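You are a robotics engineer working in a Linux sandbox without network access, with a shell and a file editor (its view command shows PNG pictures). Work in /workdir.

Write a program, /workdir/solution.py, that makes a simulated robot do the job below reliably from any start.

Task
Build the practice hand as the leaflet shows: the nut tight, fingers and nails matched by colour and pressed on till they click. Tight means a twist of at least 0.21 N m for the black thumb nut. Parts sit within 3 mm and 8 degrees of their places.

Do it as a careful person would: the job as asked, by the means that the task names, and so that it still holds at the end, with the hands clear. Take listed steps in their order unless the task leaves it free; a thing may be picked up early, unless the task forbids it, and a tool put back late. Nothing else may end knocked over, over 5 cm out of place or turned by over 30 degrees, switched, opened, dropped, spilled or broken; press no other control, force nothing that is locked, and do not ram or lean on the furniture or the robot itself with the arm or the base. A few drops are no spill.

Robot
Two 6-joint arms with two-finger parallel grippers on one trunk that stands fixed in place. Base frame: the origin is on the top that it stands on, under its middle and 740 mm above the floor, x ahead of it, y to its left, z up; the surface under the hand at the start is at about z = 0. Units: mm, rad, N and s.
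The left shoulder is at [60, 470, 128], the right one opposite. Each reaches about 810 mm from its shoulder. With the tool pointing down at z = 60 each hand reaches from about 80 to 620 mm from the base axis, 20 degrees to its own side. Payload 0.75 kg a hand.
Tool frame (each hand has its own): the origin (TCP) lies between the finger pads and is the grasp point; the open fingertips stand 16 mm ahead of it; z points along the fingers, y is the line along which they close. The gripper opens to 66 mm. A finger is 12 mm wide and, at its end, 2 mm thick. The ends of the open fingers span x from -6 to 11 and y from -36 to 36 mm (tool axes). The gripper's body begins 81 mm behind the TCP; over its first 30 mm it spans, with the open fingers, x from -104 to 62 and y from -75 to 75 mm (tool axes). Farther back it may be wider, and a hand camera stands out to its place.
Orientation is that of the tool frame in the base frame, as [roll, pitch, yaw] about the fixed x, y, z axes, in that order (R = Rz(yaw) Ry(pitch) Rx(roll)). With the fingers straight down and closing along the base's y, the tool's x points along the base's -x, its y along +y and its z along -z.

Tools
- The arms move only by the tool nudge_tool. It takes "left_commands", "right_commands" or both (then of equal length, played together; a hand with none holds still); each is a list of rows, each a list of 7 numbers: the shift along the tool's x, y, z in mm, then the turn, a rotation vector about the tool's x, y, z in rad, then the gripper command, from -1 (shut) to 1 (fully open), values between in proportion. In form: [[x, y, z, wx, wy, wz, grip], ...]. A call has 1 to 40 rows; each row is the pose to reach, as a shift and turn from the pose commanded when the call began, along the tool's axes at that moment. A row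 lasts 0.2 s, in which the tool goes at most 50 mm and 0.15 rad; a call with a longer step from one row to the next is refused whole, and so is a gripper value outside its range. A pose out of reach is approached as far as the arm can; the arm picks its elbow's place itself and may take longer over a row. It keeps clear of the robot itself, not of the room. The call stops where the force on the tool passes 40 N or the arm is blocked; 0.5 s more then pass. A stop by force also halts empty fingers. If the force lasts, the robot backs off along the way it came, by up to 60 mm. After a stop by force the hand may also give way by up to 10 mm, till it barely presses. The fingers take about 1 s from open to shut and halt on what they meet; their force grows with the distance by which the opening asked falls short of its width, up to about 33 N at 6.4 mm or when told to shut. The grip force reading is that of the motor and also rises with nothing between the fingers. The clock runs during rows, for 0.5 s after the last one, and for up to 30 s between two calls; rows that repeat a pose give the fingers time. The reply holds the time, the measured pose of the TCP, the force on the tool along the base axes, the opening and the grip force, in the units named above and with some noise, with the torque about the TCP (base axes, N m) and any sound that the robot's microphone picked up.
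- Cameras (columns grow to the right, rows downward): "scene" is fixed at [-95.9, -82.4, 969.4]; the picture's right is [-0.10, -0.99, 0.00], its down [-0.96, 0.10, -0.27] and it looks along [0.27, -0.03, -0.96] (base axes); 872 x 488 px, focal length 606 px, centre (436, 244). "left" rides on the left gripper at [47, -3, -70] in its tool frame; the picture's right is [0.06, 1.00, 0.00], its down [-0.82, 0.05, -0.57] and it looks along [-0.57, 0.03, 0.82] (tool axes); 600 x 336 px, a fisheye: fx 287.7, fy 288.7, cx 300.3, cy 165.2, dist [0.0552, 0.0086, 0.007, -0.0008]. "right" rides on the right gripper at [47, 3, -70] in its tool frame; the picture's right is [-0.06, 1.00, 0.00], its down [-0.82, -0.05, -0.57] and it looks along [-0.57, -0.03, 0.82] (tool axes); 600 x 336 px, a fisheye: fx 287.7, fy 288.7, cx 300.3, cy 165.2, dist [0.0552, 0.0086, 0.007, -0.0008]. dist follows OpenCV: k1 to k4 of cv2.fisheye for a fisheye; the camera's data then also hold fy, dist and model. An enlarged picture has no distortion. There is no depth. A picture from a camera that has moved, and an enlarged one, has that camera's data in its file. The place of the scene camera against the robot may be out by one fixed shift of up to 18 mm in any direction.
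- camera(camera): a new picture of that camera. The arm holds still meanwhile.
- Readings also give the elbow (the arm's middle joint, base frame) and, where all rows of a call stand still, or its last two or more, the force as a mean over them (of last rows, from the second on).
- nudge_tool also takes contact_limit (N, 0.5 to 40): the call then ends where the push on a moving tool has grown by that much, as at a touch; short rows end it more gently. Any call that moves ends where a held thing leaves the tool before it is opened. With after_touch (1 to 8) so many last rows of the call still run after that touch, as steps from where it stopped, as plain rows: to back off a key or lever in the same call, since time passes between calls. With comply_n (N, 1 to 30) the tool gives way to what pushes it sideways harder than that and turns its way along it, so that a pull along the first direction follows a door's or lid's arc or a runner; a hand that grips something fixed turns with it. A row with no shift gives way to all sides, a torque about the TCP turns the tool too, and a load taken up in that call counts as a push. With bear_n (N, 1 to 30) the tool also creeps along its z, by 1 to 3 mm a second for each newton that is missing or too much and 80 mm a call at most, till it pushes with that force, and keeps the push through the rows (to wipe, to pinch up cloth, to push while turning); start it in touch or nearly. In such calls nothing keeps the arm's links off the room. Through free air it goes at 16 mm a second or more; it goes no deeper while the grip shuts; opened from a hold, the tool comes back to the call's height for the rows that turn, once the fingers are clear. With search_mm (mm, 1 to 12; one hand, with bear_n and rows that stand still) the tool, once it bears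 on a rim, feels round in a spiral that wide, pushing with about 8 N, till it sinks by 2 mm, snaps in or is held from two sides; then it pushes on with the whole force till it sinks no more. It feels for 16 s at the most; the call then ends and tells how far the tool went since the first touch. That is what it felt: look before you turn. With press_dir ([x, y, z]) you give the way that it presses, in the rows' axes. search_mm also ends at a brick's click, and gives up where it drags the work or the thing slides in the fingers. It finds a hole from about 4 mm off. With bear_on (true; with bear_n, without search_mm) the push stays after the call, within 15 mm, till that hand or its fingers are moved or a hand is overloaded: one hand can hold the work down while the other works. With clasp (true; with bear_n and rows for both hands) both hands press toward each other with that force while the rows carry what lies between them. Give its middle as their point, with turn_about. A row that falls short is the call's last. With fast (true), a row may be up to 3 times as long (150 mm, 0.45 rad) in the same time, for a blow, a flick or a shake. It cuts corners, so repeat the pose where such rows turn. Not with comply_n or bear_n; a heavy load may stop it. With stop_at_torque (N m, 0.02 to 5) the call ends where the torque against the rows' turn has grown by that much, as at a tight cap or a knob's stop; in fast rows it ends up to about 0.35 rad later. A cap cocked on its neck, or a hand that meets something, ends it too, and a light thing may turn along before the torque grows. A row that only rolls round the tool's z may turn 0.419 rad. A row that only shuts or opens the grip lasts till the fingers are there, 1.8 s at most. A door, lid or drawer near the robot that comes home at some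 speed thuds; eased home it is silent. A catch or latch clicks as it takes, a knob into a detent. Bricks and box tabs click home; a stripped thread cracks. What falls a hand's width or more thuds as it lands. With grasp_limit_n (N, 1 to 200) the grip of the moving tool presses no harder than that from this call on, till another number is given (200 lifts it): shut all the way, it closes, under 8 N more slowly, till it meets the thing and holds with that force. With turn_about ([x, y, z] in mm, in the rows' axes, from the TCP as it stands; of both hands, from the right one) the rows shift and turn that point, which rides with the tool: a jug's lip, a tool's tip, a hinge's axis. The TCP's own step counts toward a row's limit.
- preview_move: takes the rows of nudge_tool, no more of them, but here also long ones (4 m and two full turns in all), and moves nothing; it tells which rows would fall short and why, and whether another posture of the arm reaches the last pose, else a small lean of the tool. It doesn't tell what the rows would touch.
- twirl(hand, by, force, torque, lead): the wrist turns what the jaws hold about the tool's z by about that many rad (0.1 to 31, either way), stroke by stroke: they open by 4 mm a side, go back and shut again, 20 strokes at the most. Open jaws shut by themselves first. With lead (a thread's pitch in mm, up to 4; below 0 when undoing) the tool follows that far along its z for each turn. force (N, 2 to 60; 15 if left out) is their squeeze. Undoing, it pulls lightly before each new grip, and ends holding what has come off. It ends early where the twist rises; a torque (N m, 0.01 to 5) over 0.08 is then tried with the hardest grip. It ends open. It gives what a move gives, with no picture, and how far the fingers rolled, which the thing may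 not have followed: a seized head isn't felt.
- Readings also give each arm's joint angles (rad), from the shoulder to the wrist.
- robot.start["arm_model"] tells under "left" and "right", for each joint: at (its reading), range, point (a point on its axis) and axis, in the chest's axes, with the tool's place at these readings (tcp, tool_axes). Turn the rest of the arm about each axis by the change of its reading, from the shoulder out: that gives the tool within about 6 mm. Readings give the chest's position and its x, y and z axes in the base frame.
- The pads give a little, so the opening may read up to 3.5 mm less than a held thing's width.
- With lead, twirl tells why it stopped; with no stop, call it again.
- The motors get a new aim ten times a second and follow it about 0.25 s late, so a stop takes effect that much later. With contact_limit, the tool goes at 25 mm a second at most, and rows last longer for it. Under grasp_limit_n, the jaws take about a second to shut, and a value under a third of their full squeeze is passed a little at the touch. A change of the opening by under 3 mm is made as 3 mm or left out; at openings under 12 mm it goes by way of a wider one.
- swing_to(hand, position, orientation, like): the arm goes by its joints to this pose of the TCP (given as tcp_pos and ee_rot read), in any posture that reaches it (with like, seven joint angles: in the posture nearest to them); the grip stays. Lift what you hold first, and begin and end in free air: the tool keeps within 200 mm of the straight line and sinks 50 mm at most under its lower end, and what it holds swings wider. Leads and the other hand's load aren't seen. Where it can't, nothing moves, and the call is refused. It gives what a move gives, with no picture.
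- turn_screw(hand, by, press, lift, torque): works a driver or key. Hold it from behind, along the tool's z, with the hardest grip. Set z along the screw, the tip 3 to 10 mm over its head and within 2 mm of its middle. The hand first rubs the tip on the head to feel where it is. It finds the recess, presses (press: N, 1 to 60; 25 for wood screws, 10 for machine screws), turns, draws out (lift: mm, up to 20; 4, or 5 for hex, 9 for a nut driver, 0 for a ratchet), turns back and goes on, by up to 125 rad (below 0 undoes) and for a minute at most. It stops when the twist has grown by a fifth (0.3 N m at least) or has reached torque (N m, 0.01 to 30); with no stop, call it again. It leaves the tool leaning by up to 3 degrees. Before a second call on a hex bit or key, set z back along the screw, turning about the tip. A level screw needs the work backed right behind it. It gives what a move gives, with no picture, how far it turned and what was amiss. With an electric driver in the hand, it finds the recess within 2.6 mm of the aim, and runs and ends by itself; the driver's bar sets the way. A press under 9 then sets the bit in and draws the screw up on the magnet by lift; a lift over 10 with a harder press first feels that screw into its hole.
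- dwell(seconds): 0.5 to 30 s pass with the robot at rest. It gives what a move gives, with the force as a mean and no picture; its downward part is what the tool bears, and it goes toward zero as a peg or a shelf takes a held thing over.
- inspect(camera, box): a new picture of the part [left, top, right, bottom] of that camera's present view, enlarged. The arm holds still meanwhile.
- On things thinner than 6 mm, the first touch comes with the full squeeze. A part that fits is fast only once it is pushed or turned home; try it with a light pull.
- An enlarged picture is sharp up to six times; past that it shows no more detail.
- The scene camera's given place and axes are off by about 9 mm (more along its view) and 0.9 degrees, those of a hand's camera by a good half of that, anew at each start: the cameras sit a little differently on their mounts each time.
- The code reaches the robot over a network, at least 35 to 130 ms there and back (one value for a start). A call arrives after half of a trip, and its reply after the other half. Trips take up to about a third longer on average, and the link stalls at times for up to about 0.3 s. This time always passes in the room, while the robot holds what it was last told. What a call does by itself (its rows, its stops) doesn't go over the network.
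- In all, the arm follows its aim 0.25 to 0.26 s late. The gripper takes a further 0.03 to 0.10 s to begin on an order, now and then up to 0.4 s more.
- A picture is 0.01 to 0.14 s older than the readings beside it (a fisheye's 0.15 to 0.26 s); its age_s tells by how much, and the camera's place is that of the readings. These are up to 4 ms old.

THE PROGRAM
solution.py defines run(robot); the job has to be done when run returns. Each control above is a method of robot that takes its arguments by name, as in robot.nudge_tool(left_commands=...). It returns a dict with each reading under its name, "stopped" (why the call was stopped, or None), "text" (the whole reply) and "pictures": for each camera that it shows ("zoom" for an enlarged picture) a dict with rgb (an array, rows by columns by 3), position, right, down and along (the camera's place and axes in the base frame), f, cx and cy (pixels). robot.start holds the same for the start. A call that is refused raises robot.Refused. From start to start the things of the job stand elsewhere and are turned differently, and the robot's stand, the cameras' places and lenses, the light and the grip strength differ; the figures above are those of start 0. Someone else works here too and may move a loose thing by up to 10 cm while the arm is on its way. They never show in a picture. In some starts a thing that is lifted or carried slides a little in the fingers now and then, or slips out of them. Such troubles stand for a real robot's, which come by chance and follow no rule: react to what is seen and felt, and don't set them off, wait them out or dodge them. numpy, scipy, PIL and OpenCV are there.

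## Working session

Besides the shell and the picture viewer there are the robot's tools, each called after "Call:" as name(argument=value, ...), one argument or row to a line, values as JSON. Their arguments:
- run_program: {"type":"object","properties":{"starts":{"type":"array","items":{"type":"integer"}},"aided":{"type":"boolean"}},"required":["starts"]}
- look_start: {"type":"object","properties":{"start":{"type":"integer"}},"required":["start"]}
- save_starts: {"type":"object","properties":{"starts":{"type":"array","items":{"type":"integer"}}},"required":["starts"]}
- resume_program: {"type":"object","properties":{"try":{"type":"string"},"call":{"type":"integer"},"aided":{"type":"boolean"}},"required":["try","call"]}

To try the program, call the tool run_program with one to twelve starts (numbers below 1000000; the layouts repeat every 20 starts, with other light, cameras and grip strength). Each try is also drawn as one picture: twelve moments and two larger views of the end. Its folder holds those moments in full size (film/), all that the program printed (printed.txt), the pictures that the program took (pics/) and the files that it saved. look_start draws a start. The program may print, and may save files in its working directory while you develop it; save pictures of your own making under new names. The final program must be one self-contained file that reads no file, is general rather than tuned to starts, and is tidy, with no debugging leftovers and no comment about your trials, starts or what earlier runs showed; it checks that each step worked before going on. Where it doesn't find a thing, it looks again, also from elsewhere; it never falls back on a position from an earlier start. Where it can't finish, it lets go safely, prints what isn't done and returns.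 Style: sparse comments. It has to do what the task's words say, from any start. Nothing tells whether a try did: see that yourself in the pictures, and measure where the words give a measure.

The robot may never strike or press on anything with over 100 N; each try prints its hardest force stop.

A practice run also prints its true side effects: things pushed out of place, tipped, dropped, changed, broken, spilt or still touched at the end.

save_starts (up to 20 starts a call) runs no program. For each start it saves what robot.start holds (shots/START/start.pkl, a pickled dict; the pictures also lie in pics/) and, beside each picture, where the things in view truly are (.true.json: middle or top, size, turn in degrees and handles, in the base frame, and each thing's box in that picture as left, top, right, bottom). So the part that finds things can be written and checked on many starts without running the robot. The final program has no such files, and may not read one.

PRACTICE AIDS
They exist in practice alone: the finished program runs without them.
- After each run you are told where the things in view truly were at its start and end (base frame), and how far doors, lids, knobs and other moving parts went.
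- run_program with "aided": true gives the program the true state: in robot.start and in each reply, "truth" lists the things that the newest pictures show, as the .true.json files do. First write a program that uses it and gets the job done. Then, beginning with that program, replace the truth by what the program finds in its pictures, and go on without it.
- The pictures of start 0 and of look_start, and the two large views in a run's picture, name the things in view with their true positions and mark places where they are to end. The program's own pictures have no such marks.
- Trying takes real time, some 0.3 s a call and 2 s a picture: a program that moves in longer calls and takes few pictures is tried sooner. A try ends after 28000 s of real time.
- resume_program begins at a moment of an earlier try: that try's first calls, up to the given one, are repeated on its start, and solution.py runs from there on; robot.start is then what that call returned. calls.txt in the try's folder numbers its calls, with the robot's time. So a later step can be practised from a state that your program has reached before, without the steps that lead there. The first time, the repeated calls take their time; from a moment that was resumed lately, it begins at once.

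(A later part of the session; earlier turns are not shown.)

```bash
cd /workdir; ls; ls src; wc -l src/*.py; cat src/mk.sh src/final.sh; ls runs | tail -30
```

```text
__pycache__
dev
mont.py
pics
runs
shots
solution.py
src
start0
v
arm.py
arm_v2.py
arm_v3.py
arm_v4.py
arm_v5.py
dbg.py
final.sh
find.py
find_v5.py
geo.py
geo_v5.py
job.py
job_old.py
job_v2.py
job_v3.py
job_v4.py
job_v5.py
lib.py
mk.sh
parts.py
parts_v5.py
t_all.py
t_blk.py
t_cal.py
t_fin.py
t_id.py
t_id2.py
t_id3.py
t_ins.py
t_nail.py
t_none.py
t_nut.py
t_nut2.py
t_palm.py
t_palm2.py
t_peg.py
t_prs.py
t_pv.py
t_tip.py
vision.py
vision_v5.py
   268 src/arm.py
   239 src/arm_v2.py
   243 src/arm_v3.py
   253 src/arm_v4.py
   268 src/arm_v5.py
   118 src/dbg.py
   139 src/find.py
   136 src/find_v5.py
   116 src/geo.py
   116 src/geo_v5.py
   650 src/job.py
   343 src/job_old.py
   474 src/job_v2.py
   508 src/job_v3.py
   540 src/job_v4.py
   562 src/job_v5.py
     2 src/lib.py
   161 src/parts.py
   149 src/parts_v5.py
    30 src/t_all.py
    28 src/t_blk.py
    10 src/t_cal.py
    11 src/t_fin.py
    19 src/t_id.py
    17 src/t_id2.py
    26 src/t_id3.py
    19 src/t_ins.py
     4 src/t_nail.py
     1 src/t_none.py
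    10 src/t_nut.py
    13 src/t_nut2.py
    28 src/t_palm.py
     9 src/t_palm2.py
    18 src/t_peg.py
    20 src/t_prs.py
    20 src/t_pv.py
    18 src/t_tip.py
   314 src/vision.py
   320 src/vision_v5.py
  6220 total
#!/bin/bash
cd /workdir/src; cat geo.py vision.py parts.py arm.py find.py job.py dbg.py "$1" > ../solution.py; python3 -m py_compile ../solution.py
#!/bin/bash
cd /workdir/src; cat geo.py vision.py parts.py arm.py find.py job.py > ../solution.py; python3 -m py_compile ../solution.py
047_start9
048_start1
048_start2
048_start5
048_start7
049_start5
050_start0
050_start1
050_start10
050_start16
050_start18
050_start2
050_start3
050_start4
050_start5
050_start6
050_start7
050_start8
051_start1
051_start11
051_start12
051_start13
051_start14
051_start15
051_start2
051_start3
051_start5
051_start6
051_start7
051_start8
```

```bash
cd /workdir/src; cat geo.py vision.py
```

```text
import re
import time

import cv2
import numpy as np
from scipy.optimize import least_squares
from scipy.spatial import ConvexHull
from scipy.spatial.transform import Rotation as Rot

# ---------------------------------------------------------------- geometry

DEG = np.pi / 180


def rotv(v):
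    return Rot.from_rotvec(v).as_matrix()


def logr(R):
    return Rot.from_matrix(R).as_rotvec()


def rx(a):
    return rotv([a, 0, 0])


def ry(a):
    return rotv([0, a, 0])


def rz(a):
    return rotv([0, 0, a])


def pose(R=np.eye(3), p=(0, 0, 0)):
    T = np.eye(4)
    T[:3, :3], T[:3, 3] = R, p
    return T


def shift(x=0., y=0., z=0.):
    return pose(p=(x, y, z))


def flat(x, y, z, yaw=0.):
    return pose(rz(yaw), (x, y, z))


def spun(degrees):
    return pose(rz(degrees * DEG))


def inv(T):
    return pose(T[:3, :3].T, -T[:3, :3].T @ T[:3, 3])


def apply(T, P):
    return np.asarray(P, float) @ T[:3, :3].T + T[:3, 3]


def twist(v):
    return pose(rotv(v[3:]), v[:3])


def untwist(T):
    return np.r_[T[:3, 3], logr(T[:3, :3])]


def yaw_of(T):
    return np.arctan2(T[1, 0] - T[0, 1], T[0, 0] + T[1, 1])


def tilt_of(T):
    return np.arccos(np.clip(T[2, 2], -1, 1))


def wrap(a):
    return (a + np.pi) % (2 * np.pi) - np.pi


def norm(v):
    return float(np.linalg.norm(v))


def unit(v):
    v = np.asarray(v, float)
    return v / np.maximum(np.linalg.norm(v, axis=-1, keepdims=True), 1e-12)


def ring(x, y, z, r, n=24, phase=0.):
    a = phase + np.arange(n) * 2 * np.pi / n
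    return np.c_[x + r * np.cos(a), y + r * np.sin(a), np.full(n, z)]


def rect(x, y, z, length, width, r=0., n=4):
    out = []
    for k, (sx, sy) in enumerate(((1, 1), (-1, 1), (-1, -1), (1, -1))):
        for a in (k + np.linspace(0, 1, n + 1 if r else 1)) * np.pi / 2:
            out.append([x + sx * (length / 2 - r) + r * np.cos(a), y + sy * (width / 2 - r) + r * np.sin(a), z])
    return np.array(out)


def prism(outline, z):
    return np.vstack([outline, np.c_[outline[:, :2], np.full(len(outline), z)]])


def section(x, width, z0, z1, power, y=0.):
    a = (np.arange(20) + .5) * np.pi / 10
    c, s = (np.sign(v) * np.abs(v) ** power for v in (np.cos(a), np.sin(a)))
    return np.c_[np.full(20, x), y + width / 2 * c, (z0 + z1) / 2 + (z1 - z0) / 2 * s]


def turned(R, about):
    return pose(R, np.asarray(about, float) - R @ about)


# ---------------------------------------------------------------- pictures

class Picture:
    def __init__(self, p):
        self.f, self.centre = p["f"], np.array([p["cx"], p["cy"]]) - .5
        self.log = np.log(cv2.GaussianBlur(p["rgb"].astype(np.float32), (0, 0), .8) + 12)
        self.size = np.array(p["rgb"].shape[1::-1])

    def project(self, X):
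        return X[..., :2] / np.maximum(X[..., 2:], 1e-3) * self.f + self.centre

    def shows(self, p, border=4):
        return (p > border).all(-1) & (p < self.size - border).all(-1)

    def read(self, p):
        p = p.astype(np.float32)
        return cv2.remap(self.log, p[..., 0], p[..., 1], cv2.INTER_LINEAR, borderMode=cv2.BORDER_REPLICATE)


class View:
    """Pictures from one camera pose, with the (features, pose) pairs that may stand in their way."""

    def __init__(self, pictures, cam, others=()):
        self.pictures, self.cam, self.others = sorted(pictures, key=lambda p: -p.f), cam, list(others)

    def behind(self, others):
        return View(self.pictures, self.cam, self.others + list(others))

    def colours(self, P):
        X = apply(inv(self.cam), P).reshape(-1, 3)
        out = np.full(X.shape, np.nan, np.float32)
        todo = np.flatnonzero(X[:, 2] > 5)
        for pic in self.pictures:
            p = pic.project(X[todo])
            ok = pic.shows(p, 1)
            p = np.rint(p[ok]).astype(int)
            out[todo[ok]] = pic.log[p[:, 1], p[:, 0]]
            todo = todo[~ok]
        return out.reshape(np.shape(P))


def camera_pose(p):
    return pose(Rot.from_matrix(np.array([p["right"], p["down"], p["along"]]).T).as_matrix(), p["position"])


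def fisheye_pixel(c, u, v):
    r = max(np.hypot(u, v), 1e-9)
    t = np.arctan(r)
    d = t * np.polyval([*c["dist"][::-1], 1], t * t) / r
    return c["cx"] + c["f"] * u * d, c["cy"] + c["fy"] * v * d


def fisheye_ray(c, x, y):
    a, b = (x - c["cx"]) / c["f"], (y - c["cy"]) / c["fy"]
    t = d = max(np.hypot(a, b), 1e-9)
    for _ in range(8):
        t = d / np.polyval([*c["dist"][::-1], 1], t * t)
    return a * np.tan(t) / d, b * np.tan(t) / d


def fisheye_box(c, X):
    """A strip of the fisheye picture whose enlargement, a square, holds the camera-frame points."""
    uv = np.clip(X[:, :2] / np.maximum(X[:, 2:], 5), -1.5, 1.5)
    lo, hi = uv.min(0), uv.max(0)
    u, v = (lo + hi) / 2
    v = np.clip(v, -.58, .58)
    s = min(max(hi[0] - u, hi[1] - v, v - lo[1], .14), 1.6)
    u = np.clip(u, s - 1.65, 1.65 - s)
    x0, x1, y = fisheye_pixel(c, u - s, v)[0], fisheye_pixel(c, u + s, v)[0], fisheye_pixel(c, u, v)[1]
    gain = .7 * c["f"] / (1 + u * u + v * v + s * s)
    for _ in range(14):
        y, x0 = np.clip(y, 5, 331), np.clip(x0, 0, 585)
        x1 = np.clip(x1, x0 + 12, 600)
        box = [x0, y - 5, x1, y + 5]
        P = np.array([fisheye_ray(c, a, b) for a in box[::2] for b in box[1::2]])
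        x0 += gain * (u - s - P[:, 0].min())
        x1 += gain * (u + s - P[:, 0].max())
        y += gain * (v - (P[:, 1].min() + P[:, 1].max()) / 2)
    return [int(round(k)) for k in box]


# ---------------------------------------------------------------- edge fitting

EDGE_FLOOR = .04


class Feature:
    """A flat loop, or the outline of a convex solid. Outward across its edge, tone . log(rgb) rises;
    blend is the weight of a change of any kind. Without a tone it only hides things.
    bore is the radius of a hole that goes from the loop right through the part."""

    def __init__(self, name, verts, tone=None, solid=True, step=1.5, sigma=.08, keep=None, blend=0., bore=0.):
        self.name, self.verts, self.tone, self.solid = name, np.asarray(verts, float), tone, solid
        self.step, self.sigma, self.keep, self.blend, self.bore = step, sigma, keep, blend, bore
        self.planes = np.unique(ConvexHull(self.verts).equations.round(5), axis=0) if solid else None

    def moved(self, T):
        keep = self.keep and (lambda P: self.keep(apply(inv(T), P)))
        return Feature(self.name, apply(T, self.verts), self.tone, self.solid, self.step, self.sigma, keep, self.blend)

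    def outline(self, T):
        """Vertices in clockwise order in the picture, for the part at T in the camera's frame."""
        X = apply(T, self.verts)
        d = unit(X.mean(0))
        if (X @ d).min() < 1:
            return None
        if not self.solid:
            facing = unit(np.cross(X - X[0], np.roll(X, -1, 0) - X[0]).sum(0)) @ d < -.15
            return self.verts[::-1] if facing else None
        a = unit(np.cross([0, 1, .01], d))
        return self.verts[ConvexHull(np.c_[X @ a, X @ np.cross(d, a)] / (X @ d)[:, None]).vertices]

    def samples(self, T):
        V = None if self.tone is None else self.outline(T)
        if V is None:
            return np.zeros((0, 3)), np.zeros((0, 3))
        P, along = walk(V, self.step)
        ok = self.keep(P) if self.keep else slice(None)
        return P[ok], along[ok]


def walk(V, step):
    sides = np.roll(V, -1, 0) - V
    ends = np.r_[0, np.cumsum(np.linalg.norm(sides, axis=1))]
    n = max(int(ends[-1] / step), 6)
    s = (np.arange(n) + .5) * ends[-1] / n
    k = np.searchsorted(ends, s) - 1
    return V[k] + unit(sides[k]) * (s - ends[k])[:, None], unit(sides[k])


def hidden(X, things, margin=.4, skip=None):
    """Which camera-frame points lie behind a solid of the (features, pose) pairs, or in line with a jaw."""
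    out = np.zeros(len(X), bool)
    near = 1 - (4 * margin + .5) / np.linalg.norm(X, axis=1)
    for feats, T in things:
        back = inv(T)
        eye, P = back[:3, 3], apply(back, X)
        blocked = np.ones(len(X), bool)
        for f in (f for f in feats if f.bore):
            middle = f.verts.mean(0)
            passes = [eye + (P - eye) * np.minimum((z - eye[2]) / (P[:, 2:] - eye[2] - 1e-9), 1) for z in (0, middle[2])]
            blocked &= np.linalg.norm((passes - middle)[..., :2], axis=2).max(0) > f.bore - margin
        for f in feats:
            if f.solid and f is not skip:
                a = f.planes[:, :3] @ eye + f.planes[:, 3] - margin
                b = (P - eye) @ f.planes[:, :3].T
                t = -a / np.where(np.abs(b) < 1e-9, 1e-9, b)
                enter = np.where(b < 0, t, 0).max(1)
                out |= blocked & (enter < np.where(b >= 0, t, np.inf).min(1)) & (enter < near + (f.name == "jaw"))
    return out


def sample_edges(view, feats, T, margin):
    """Rows of: point, direction, tone, blend, sigma and feature number, for the edges in sight."""
    back = inv(view.cam)
    rows = [np.zeros((0, 12))]
    for k, f in enumerate(feats):
        P, along = f.samples(back @ T)
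        if len(P):
            ok = ~hidden(apply(back @ T, P), [(feats, back @ T)], .1, f)
            rows.append(np.c_[P, along, np.tile([*f.tone, f.blend, f.sigma, k], (len(P), 1))][ok])
    S = np.vstack(rows)
    X = apply(back @ T, S[:, :3])
    return S[(X[:, 2] > 10) & ~hidden(X, [(f, back @ U) for f, U in view.others], margin)]


def response(slope, S):
    return np.einsum("nsc,nc->ns", slope, S[:, 6:9]) + S[:, 9:10] * np.sqrt(np.square(slope).mean(2))


def find_edges(view, S, T, reach):
    """Searches across each sampled edge, reach mm either way; gives the plane through the eye and what it finds."""
    T = inv(view.cam) @ T
    X, X2 = apply(T, S[:, :3]), apply(T, S[:, :3] + .1 * S[:, 3:6])
    n = len(X)
    plane, strength, grain, seen = np.zeros((n, 3)), np.zeros(n), np.ones(n), np.zeros(n, bool)
    for pic in view.pictures:
        k = np.flatnonzero(pic.shows(pic.project(X)) & ~seen)
        if len(k) == 0:
            continue
        seen[k] = True
        p = pic.project(X[k])
        t = unit(pic.project(X2[k]) - p)
        out = np.c_[t[:, 1], -t[:, 0]]
        m = unit(np.cross(X[k], X2[k]))
        px_mm = pic.f / X[k, 2] / np.hypot(m[:, 0], m[:, 1])
        span = np.maximum(reach * px_mm, 2.5)
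        half = int(np.clip(span.max(), 5, 24))
        step = np.maximum(span / half, .5)
        line = p[:, None] + (np.arange(-half - 2, half + 3) * step[:, None])[..., None] * out[:, None]
        profile = sum(pic.read(line + a * t[:, None]) for a in (-1.5, 0, 1.5)) / 3
        slope = (profile[:, 2:] - profile[:, :-2]) / np.minimum(step, 1.5)[:, None, None]
        g = response(slope, S[k])
        peak = np.where((g[:, 1:-1] >= g[:, :-2]) & (g[:, 1:-1] >= g[:, 2:]), g[:, 1:-1], 0)
        places, r = np.arange(-half, half + 1), np.arange(len(k))
        best = np.argmax(peak * np.exp(-.7 * (places / half) ** 2), 1)
        # the logarithm finds an edge in any light, but shifts it toward the dark side
        g = response(slope * np.exp(profile[:, 1:-1] - profile[r, best + 2, None]), S[k])
        top = np.argmax(np.where(np.abs(places + half - best[:, None]) * step[:, None] <= 2, g[:, 1:-1], -9), 1)
        a, b, c = g[r, top], g[r, top + 1], g[r, top + 2]
        d = (top - half + np.clip((c - a) / np.maximum(2 * (2 * b - a - c), 1e-6), -.5, .5)) * step
        q = (p + d[:, None] * out - pic.centre) / pic.f
        plane[k] = unit(np.c_[out, -(q * out).sum(1)])
        strength[k], grain[k] = peak[r, best], np.maximum(step / 2, 1) / px_mm
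    return plane @ view.cam[:3, :3].T, strength, grain, seen


class Fit:
    def __init__(self, T, names, good):
        self.T, self.names, self.good = T, names, good

    def count(self, *names):
        return int(self.good[np.isin(self.names, names)].sum() if names else self.good.sum())

    def share(self, *names):
        return self.count(*names) / max(np.isin(self.names, names).sum() if names else len(self.names), 6)


def fit(view, feats, T, prior, reach=3., centre=None, pivot=(0, 0, 0)):
    """Refines a part's pose T. prior: sigmas (mm, degrees) of the pivot about the pose centre, in the part's axes."""
    A = np.eye(6)
    A[:3, 3:] = np.cross(np.eye(3), pivot).T
    W0 = A.T @ np.diag(1 / np.square(np.r_[prior[:3], np.multiply(prior[3:], DEG)])) @ A
    centre = T if centre is None else centre
    reaches = [reach, reach]
    while reaches[-1] > .5:
        reaches.append(max(reaches[-1] * .55, .5))
    for reach in reaches + [.5]:
        S = sample_edges(view, feats, T, .3 + reach / 3)
        *edges, seen = find_edges(view, S, T, reach)
        S, m, strength, grain = (a[seen] for a in (S, *edges))
        P, level = S[:, :3], m @ view.cam[:3, 3]
        sigma, trust = np.hypot(S[:, 10], .35 * grain), np.clip(strength / EDGE_FLOOR - 1, 0, 1)
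        for cut in (2 * reach, reach, reach * .6, reach * .4):
            e = (apply(T, P) * m).sum(1) - level
            w = trust * np.clip(1 - (e / np.maximum(cut, 3 * sigma)) ** 2, 0, 1) ** 2 / (sigma ** 2 + (reach / 10) ** 2)
            local = m @ T[:3, :3]
            J = np.c_[local, np.cross(P, local)]
            H = J.T @ (J * w[:, None]) / 4 + W0
            T = T @ twist(-np.linalg.solve(H, J.T @ (w * e) / 4 + W0 @ untwist(inv(centre) @ T)))
    names = np.array([f.name for f in feats])[S[:, 11].astype(int)]
    return Fit(T, names, (trust > .3) & (np.abs(e) < 2.5 * sigma))


# ---------------------------------------------------------------- coarse search

RANDOM = np.random.default_rng(0)


def probes(loop, gap, tone, n, weight=1., blend=0.):
    """Rows of: point inside, point outside, tone, blend and weight, round an anticlockwise flat loop."""
    P, along = walk(loop, np.linalg.norm(np.roll(loop, -1, 0) - loop, axis=1).sum() / (n + .5))
    out = np.cross(along, [0, 0, 1]) * gap
    return np.c_[P - out, P + out, np.tile([*tone, blend, weight / len(P)], (len(P), 1))]


def contrast(view, rows, poses):
    """How well the probes match at each pose, from -1 to 1."""
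    out = []
    for k in range(0, len(poses), 2000):
        T = poses[k:k + 2000]
        a, b = (view.colours(P @ T[:, :3, :3].transpose(0, 2, 1) + T[:, None, :3, 3]) for P in (rows[:, :3], rows[:, 3:6]))
        c = np.nan_to_num(response((b - a).transpose(1, 0, 2), rows))
        out.append(rows[:, 10] @ np.tanh(c / .25) / rows[:, 10].sum())
    return np.concatenate(out)


def scatter(sigma, n, about=(0, 0, 0)):
    v = RANDOM.normal(size=(n, 6)) * np.r_[sigma[:3], np.multiply(sigma[3:], DEG)]
    v[0] = 0
    D = np.tile(np.eye(4), (n, 1, 1))
    D[:, :3, :3] = Rot.from_rotvec(v[:, 3:]).as_matrix()
    D[:, :3, 3] = v[:, :3] + about - D[:, :3, :3] @ np.asarray(about, float)
    return D


def best_poses(view, rows, poses, count, apart):
    """Numbers of the best matching poses that differ from each other."""
    score = contrast(view, rows, poses)
    order = np.argsort(-score)[:600]
    marks = rows[::max(len(rows) // 6, 1), :3] @ poses[order, :3, :3].transpose(0, 2, 1) + poses[order, None, :3, 3]
    out = []
    while len(order) and len(out) < count:
        out.append(order[0])
        far = np.linalg.norm(marks - marks[0], axis=2).max(1) > apart
        order, marks = order[far], marks[far]
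    return out


def polish(view, rows, T, sigma, about):
    for scale in (1, .6, .35):
        poses = T @ scatter(np.multiply(sigma, scale), 250, about)
        poses = poses[np.argsort(-contrast(view, rows, poses))[:8]]
        T = poses[0] @ twist(np.mean([untwist(inv(poses[0]) @ U) for U in poses], 0))
    return T


def round_spots(view, area, z, radius, tone, count):
    """Middles of the clearest round patches at height z; area is x0, x1, y0, y1."""
    xs, ys = np.meshgrid(np.arange(*area[:2]), np.arange(*area[2:]))
    level = np.einsum("yxc,c->yx", view.colours(np.stack([xs, ys, np.full(xs.shape, z)], -1)), tone)
    pad, gap = int(radius * 1.5 + 3), max(1.5, .3 * radius)
    level = np.pad(level, pad, constant_values=np.nan)
    score = np.zeros(xs.shape, np.float32)
    for d in ring(0, 0, 0, 1, 12):
        (i, j), (k, m) = (pad + np.rint(d[1::-1] * r).astype(int) for r in (radius - gap, radius + gap))
        c = level[k:k + xs.shape[0], m:m + xs.shape[1]] - level[i:i + xs.shape[0], j:j + xs.shape[1]]
        score += np.tanh(np.nan_to_num(c) / .3)
    score = cv2.GaussianBlur(score, (0, 0), .8)
    peaks = np.argwhere((score >= cv2.dilate(score, np.ones((7, 7), np.uint8))) & (score > 1.5))
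    peaks = peaks[np.argsort(-score[tuple(peaks.T)])[:count]]
    return [np.array([xs[i, j], ys[i, j], z]) for i, j in peaks]
```

```bash
cd /workdir/src; cat parts.py
```

```text
# ---------------------------------------------------------------- the parts (mm, each in its own frame)

DARK, LIGHT, SKIN, ROSY, NONE = (1 / 3,) * 3, (-1 / 3,) * 3, (-.6, 0, .6), (-1, 2, -1), (0, 0, 0)
TONES = {"blue": (.6, 0, -.6), "green": (.5, -.7, .2), "yellow": (0, -.7, .7), "orange": (-.6, 0, .6),
         "pink": (-.5, 1, -.5)}
HUES = dict(zip(TONES, (208, 105, 60, 22, 330)))
PEGS = {c: flat(x, y, 0, a * DEG) for c, (x, y, a) in zip(TONES, (
    (-47.1, 48, 122), (-106.5, 35.35, 156), (-113.25, 12.1, 172), (-113.25, -12.1, 188), (-106.5, -35.35, 204)))}
SLOT_AT = dict(zip(TONES, (38, 54, 63, 57, 40)))
FINGER_WIDTH = dict(zip(TONES, (18.3, 16.7, 16.7, 16.3, 15.1)))
POSTS = ((-86, 20, 37.7), (-86, -20, 37.7), (-66.7, 79.4, 41.7), (-154.9, 56.9, 41.7), (-174.5, 20.8, 41.7),
         (-168.6, -19.85, 41.7), (-142.1, -51.2, 41.7))
PIN, BOARD_TOP, PLATE_TOP, WASHER_RAIL, NAIL_STAND = -37, 8, 18, 16, 22
STUD_TOP, NUT_SEAT, THREAD, PITCH = 80, 62, 7.5, 1.25
AXIS = np.array([0, 0, 8.3])
ROLLS = [turned(rx(a * DEG), AXIS) for a in (0, 90, 180, 270)]


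class Part:
    """features: what is fitted; probes, marks: what is searched for; keys: features that must match;
    period: the turn after which it looks the same; width: where it is gripped;
    home: its place in its parent's frame; rise: how far over that it first meets stud, peg or slot."""

    def __init__(self, name, features, probes, marks, keys, period=360, width=0, parent=None, home=None, rise=0, colour=None):
        self.name, self.features, self.probes, self.marks = name, features, np.vstack(probes), marks
        self.keys, self.period, self.width, self.opening = keys, period * DEG, width, min(width + 14, 66)
        self.parent, self.home, self.rise, self.colour = parent, home, rise, colour
        V = np.vstack([f.verts for f in features])
        self.hull = V[ConvexHull(V).vertices]
        self.middle = (V.min(0) + V.max(0)) / 2
        self.size = np.linalg.norm(V - self.middle, axis=1).max()

    def match(self, result):
        return np.prod([result.share(*key.split()) for key in self.keys]) ** (1 / len(self.keys))


def hole(x, z, r, tone=DARK, blend=0.):
    return Feature("hole", ring(x, 0, z, r), tone, False, 1, blend=blend, bore=r)


def make_plate():
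    edge = rect(-84.5, 0, 17.6, 235, 190, 19.8)
    F = [Feature("edge", prism(edge, BOARD_TOP), DARK, step=4, sigma=.15)]
    for x, y, z in POSTS:
        F += [Feature("post", prism(ring(x, y, z - .5, 4.5, 20), 16), DARK, step=2, sigma=.15,
                      keep=lambda P, z=z: (P[:, 2] > 19) & (P[:, 2] < z - 2)),
              Feature("top", ring(x, y, z, 3.5, 20), LIGHT, False, 2, .2)]
    for x, top, dark, r in ((0, STUD_TOP, 52, 3), (PIN, 61, 48, 2.4)):
        F += [Feature("post", prism(ring(x, 0, top - 1, 4, 20), 16), DARK, step=2, sigma=.15,
                      keep=lambda P, z=dark: (P[:, 2] > 19) & (P[:, 2] < z)),
              Feature("stud" if x == 0 else "pin", ring(x, 0, top, r), LIGHT, False, .6)]
    return Part("plate", F, [probes(rect(-84.5, 0, 14, 235, 190, 20), gap, DARK, 36) for gap in (5, 14)], [],
                ["edge", "post top"])


def make_block():
    pink = TONES["pink"]
    F = [Feature("edge", prism(rect(0, 0, 19.9, 73.8, 45.8), .1), pink, step=2)]
    F += [hole(x, 20, 4.6) for x in (-18.5, 18.5)]
    P = [probes(rect(0, 0, 13, 74, 46), 6, pink, 24, 2)] + [probes(ring(x, 0, 20, 4.6), 2.5, DARK, 6) for x in (-18.5, 18.5)]
    return Part("pink block", F, P, [((18.5, 0, 20), 4.6, DARK), ((0, 0, 16), 29, pink)], ["edge", "hole"],
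                180, 46, PLATE, shift(PIN / 2, 0, PLATE_TOP), 62)


def make_palm():
    back = [section(x, w, 0, h, .12, y) for x, y, w, h in
            ((-10, 0, 55, 22), (-55, -2.3, 73.4, 17.5), (-90, -.3, 80.4, 16.9), (-98, 0, 67, 16.8), (-103.3, 0, 23.6, 16.5))]
    wrist = [section(20.7, 35, 3.3, 18.7, .12), section(15.7, 48.3, 0, 22, .12), section(-12, 50.4, 0, 22, .12)]
    F = [hole(0, 22, 4.55), hole(PIN, 22, 4.55),
         Feature("edge", np.vstack(wrist), SKIN, step=2, sigma=.4, keep=lambda P: P[:, 0] > -3),
         Feature("edge", np.vstack(back), SKIN, step=3, sigma=.4,
                 keep=lambda P: (P[:, 0] < -57) | ((P[:, 1] < 0) & (P[:, 0] < -14))),
         Feature("ball", prism(np.array([[-50, 30, 0], [-31, 44, 0], [-8, 25, 0], [-30, 10, 0]]), 18))]
    P = [probes(ring(x, 0, 22, 4.5), 2.5, DARK, 6, 1.5) for x in (0, PIN)]
    for c, T in PEGS.items():
        peg = np.vstack([rect(0, 0, 10.7, 6.4, 3.5, .2, 2), prism(rect(0, 0, 10.2, 7.4, 4.5, .6, 2), 3.7)])
        F += [Feature("peg", peg, TONES[c], step=.8, keep=lambda P: P[:, 2] > 4.7).moved(T),
              Feature("tab", prism(rect(-.2, 0, 3.7, 24, 12.6, .8, 2), 0), SKIN, sigma=.2, keep=lambda P: P[:, 0] > 0).moved(T)]
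        P.append(probes(apply(T, rect(0, 0, 8, 8, 6)), 2.5, TONES[c], 6))
    return Part("palm", F, P, [((x, 0, 22), 4.5, DARK) for x in (0, PIN)], ["hole", "peg"],
                360, 50, PLATE, shift(z=38), 42)


def make_washer():
    F = [Feature("edge", prism(ring(0, 0, 2, 11, 36), 0), NONE, step=1.2, blend=1),
         hole(0, 2, 4.3, NONE, 1)]
    P = [probes(ring(0, 0, 2, r), 2, NONE, n, blend=1) for r, n in ((11, 12), (4.3, 8))]
    return Part("washer", F, P, [((0, 0, 2), r, tone) for r in (11, 4.3) for tone in (LIGHT, DARK)], ["edge", "hole"],
                0, 22, PLATE, shift(z=60), 20)


def make_nut():
    F = [Feature("edge", prism(ring(0, 0, 15, 15, 12), 5), np.multiply(DARK, .5), blend=.6),
         Feature("face", ring(0, 0, 15, 15, 12), NONE, False, 2, blend=1),
         hole(0, 15, 4.3, np.multiply(DARK, .5), .8), Feature("hub", prism(ring(0, 0, 5, 8, 12), 0))]
    P = [probes(ring(0, 0, 10.5, 15.3), 5, DARK, 16, 2), probes(ring(0, 0, 15, 4.3), 2, DARK, 8)]
    return Part("thumb nut", F, P, [((0, 0, 10.5), 15.3, DARK)], ["edge", "hole"],
                30, 29, PLATE, shift(z=NUT_SEAT + THREAD), STUD_TOP - NUT_SEAT - THREAD)


def make_finger(c):
    s, w = SLOT_AT[c], FINGER_WIDTH[c]
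    body = [section(x, k * w, z0, z1, .66) for x, k, z0, z1 in
            ((-8.6, .75, 2.1, 14.8), (-6.1, 1, 0, 16.6), (s / 2, 1.02, 0, 16.3), (s - 10, .95, 0, 14.3))]
    tip = [section(s + x, k * w, z0, z1, .66) for x, k, z0, z1 in
           ((-12, .95, 0, 12), (4, .94, 0, 12), (8.5, .83, .7, 11.3), (11.7, .43, 3.5, 9.2))]
    F = [Feature("dot", ring(0, 0, 16.8, 3.95), np.multiply(TONES[c], .7), False, 1, blend=.4),
         Feature("slot", rect(s, 0, 12, 8.58, 4.55), DARK, False, 1, blend=.3),
         Feature("edge", np.vstack(body), SKIN, sigma=.3, keep=lambda P: P[:, 0] < s - 12),
         Feature("edge", np.vstack(tip), SKIN, sigma=.3, keep=lambda P: P[:, 0] > s - 6)]
    P = [probes(ring(0, 0, 16.8, 4), 2, TONES[c], 8), probes(rect(s, 0, 12, 8.4, 4.4), 2, DARK, 8),
         probes(rect(s / 2 + 1.5, 0, 9, s + 21, w + 1, 6), 3.5, SKIN, 16)]
    return Part(c + " finger", F, P, [((0, 0, 16.8), 4, TONES[c]), ((s, 0, 12), 3.2, DARK)], ["dot", "slot"],
                360, w, PALM, shift(z=4) @ PEGS[c], 6.7, c)


def make_rolled(finger):
    """A finger on its side or back, where little but its outline shows."""
    s, tone = SLOT_AT[finger.colour], np.add(SKIN, ROSY) * .6
    F = [Feature("edge", f.verts, tone, sigma=.3, keep=f.keep, blend=.5) if f.solid else f for f in finger.features]
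    F.append(Feature("slot", rect(0, 0, 0, 8.4, 5)[::-1], DARK, False, 1))
    P = [probes(rect(s / 2 + 1.5, 0, AXIS[2], s + 21, 16, 6), 3, tone, 28, blend=.2)]
    return Part(finger.name, F, P, [(AXIS, 8, tone), (AXIS + [s + 4, 0, 0], 7, tone)], ["edge dot slot"], 360, 16.5)


def make_nail(finger):
    c, V, a = finger.colour, [], np.linspace(0, np.pi, 15)
    for x in (0, .15, .5, 1, 1.7, 2.5, 3.7, 5, 6.5, 8, 10, 12, 14, 17, 29.4):
        wide, high = ((1 - (1 - min(x / r, 1)) ** e + 1e-4) ** (1 / e) for r, e in ((17, 2.36), (20, 3.3)))
        y = (8 - .015 * max(x - 13, 0)) * wide * np.sign(np.cos(a)) * np.abs(np.cos(a)) ** .75
        z = 5.6 * high * np.abs(np.sin(a)) ** 1.6
        V.append(np.c_[x - 8.8 + .23 * z * (x > 29), y, z])
    V = np.vstack(V)
    rim = V[ConvexHull(V[:, :2]).vertices] * [1, 1, 0] + [0, 0, 2]
    return Part(c + " nail", [Feature("edge", V, np.multiply(TONES[c], .6), step=1, blend=.5)],
                [probes(rim, gap, TONES[c], 20) for gap in (1.5, 3)], [((6, 0, 3), 12, TONES[c])], ["edge"],
                360, 15.8, finger, shift(SLOT_AT[c], 0, 12), 6, c)


def jaws(width, tone=DARK):
    """The gripper as its own camera sees it, in the tool's frame."""
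    tip = [[x, y, 17] for x in (-2.54, 7.63) for y in (0, 1.65)]
    end = [[x, y, -13] for x in (-12.87, 13.51) for y in (2.9, 15.14)]
    wedge = tip + [np.multiply(b, 2) - a for a, b in zip(tip, end)]
    root = [[x, y, z] for x in (-28, 26) for y in (7, 44) for z in (-30, -80)]
    F = [Feature("rail", prism(rect(-42, 0, -76, 124, 200), -110))]
    for side in (-1, 1):
        a, b, c = ((np.array(V, float) + [0, width / 2 - .1, 0]) * [1, side, 1] for V in (tip + end, wedge, root))
        F += [Feature("jaw%d" % side, a, tone, step=.7, keep=lambda P: P[:, 2] > -8)] if tone else \
            [Feature("jaw", b), Feature("jaw", c)]
    return F


PLATE = make_plate()
BLOCK, PALM, WASHER, NUT = make_block(), make_palm(), make_washer(), make_nut()
FINGERS = [make_finger(c) for c in TONES]
NAILS = [make_nail(f) for f in FINGERS]
ROLLED = {f: make_rolled(f) for f in FINGERS}
ORDER = [BLOCK, PALM, WASHER, NUT] + FINGERS + NAILS
```

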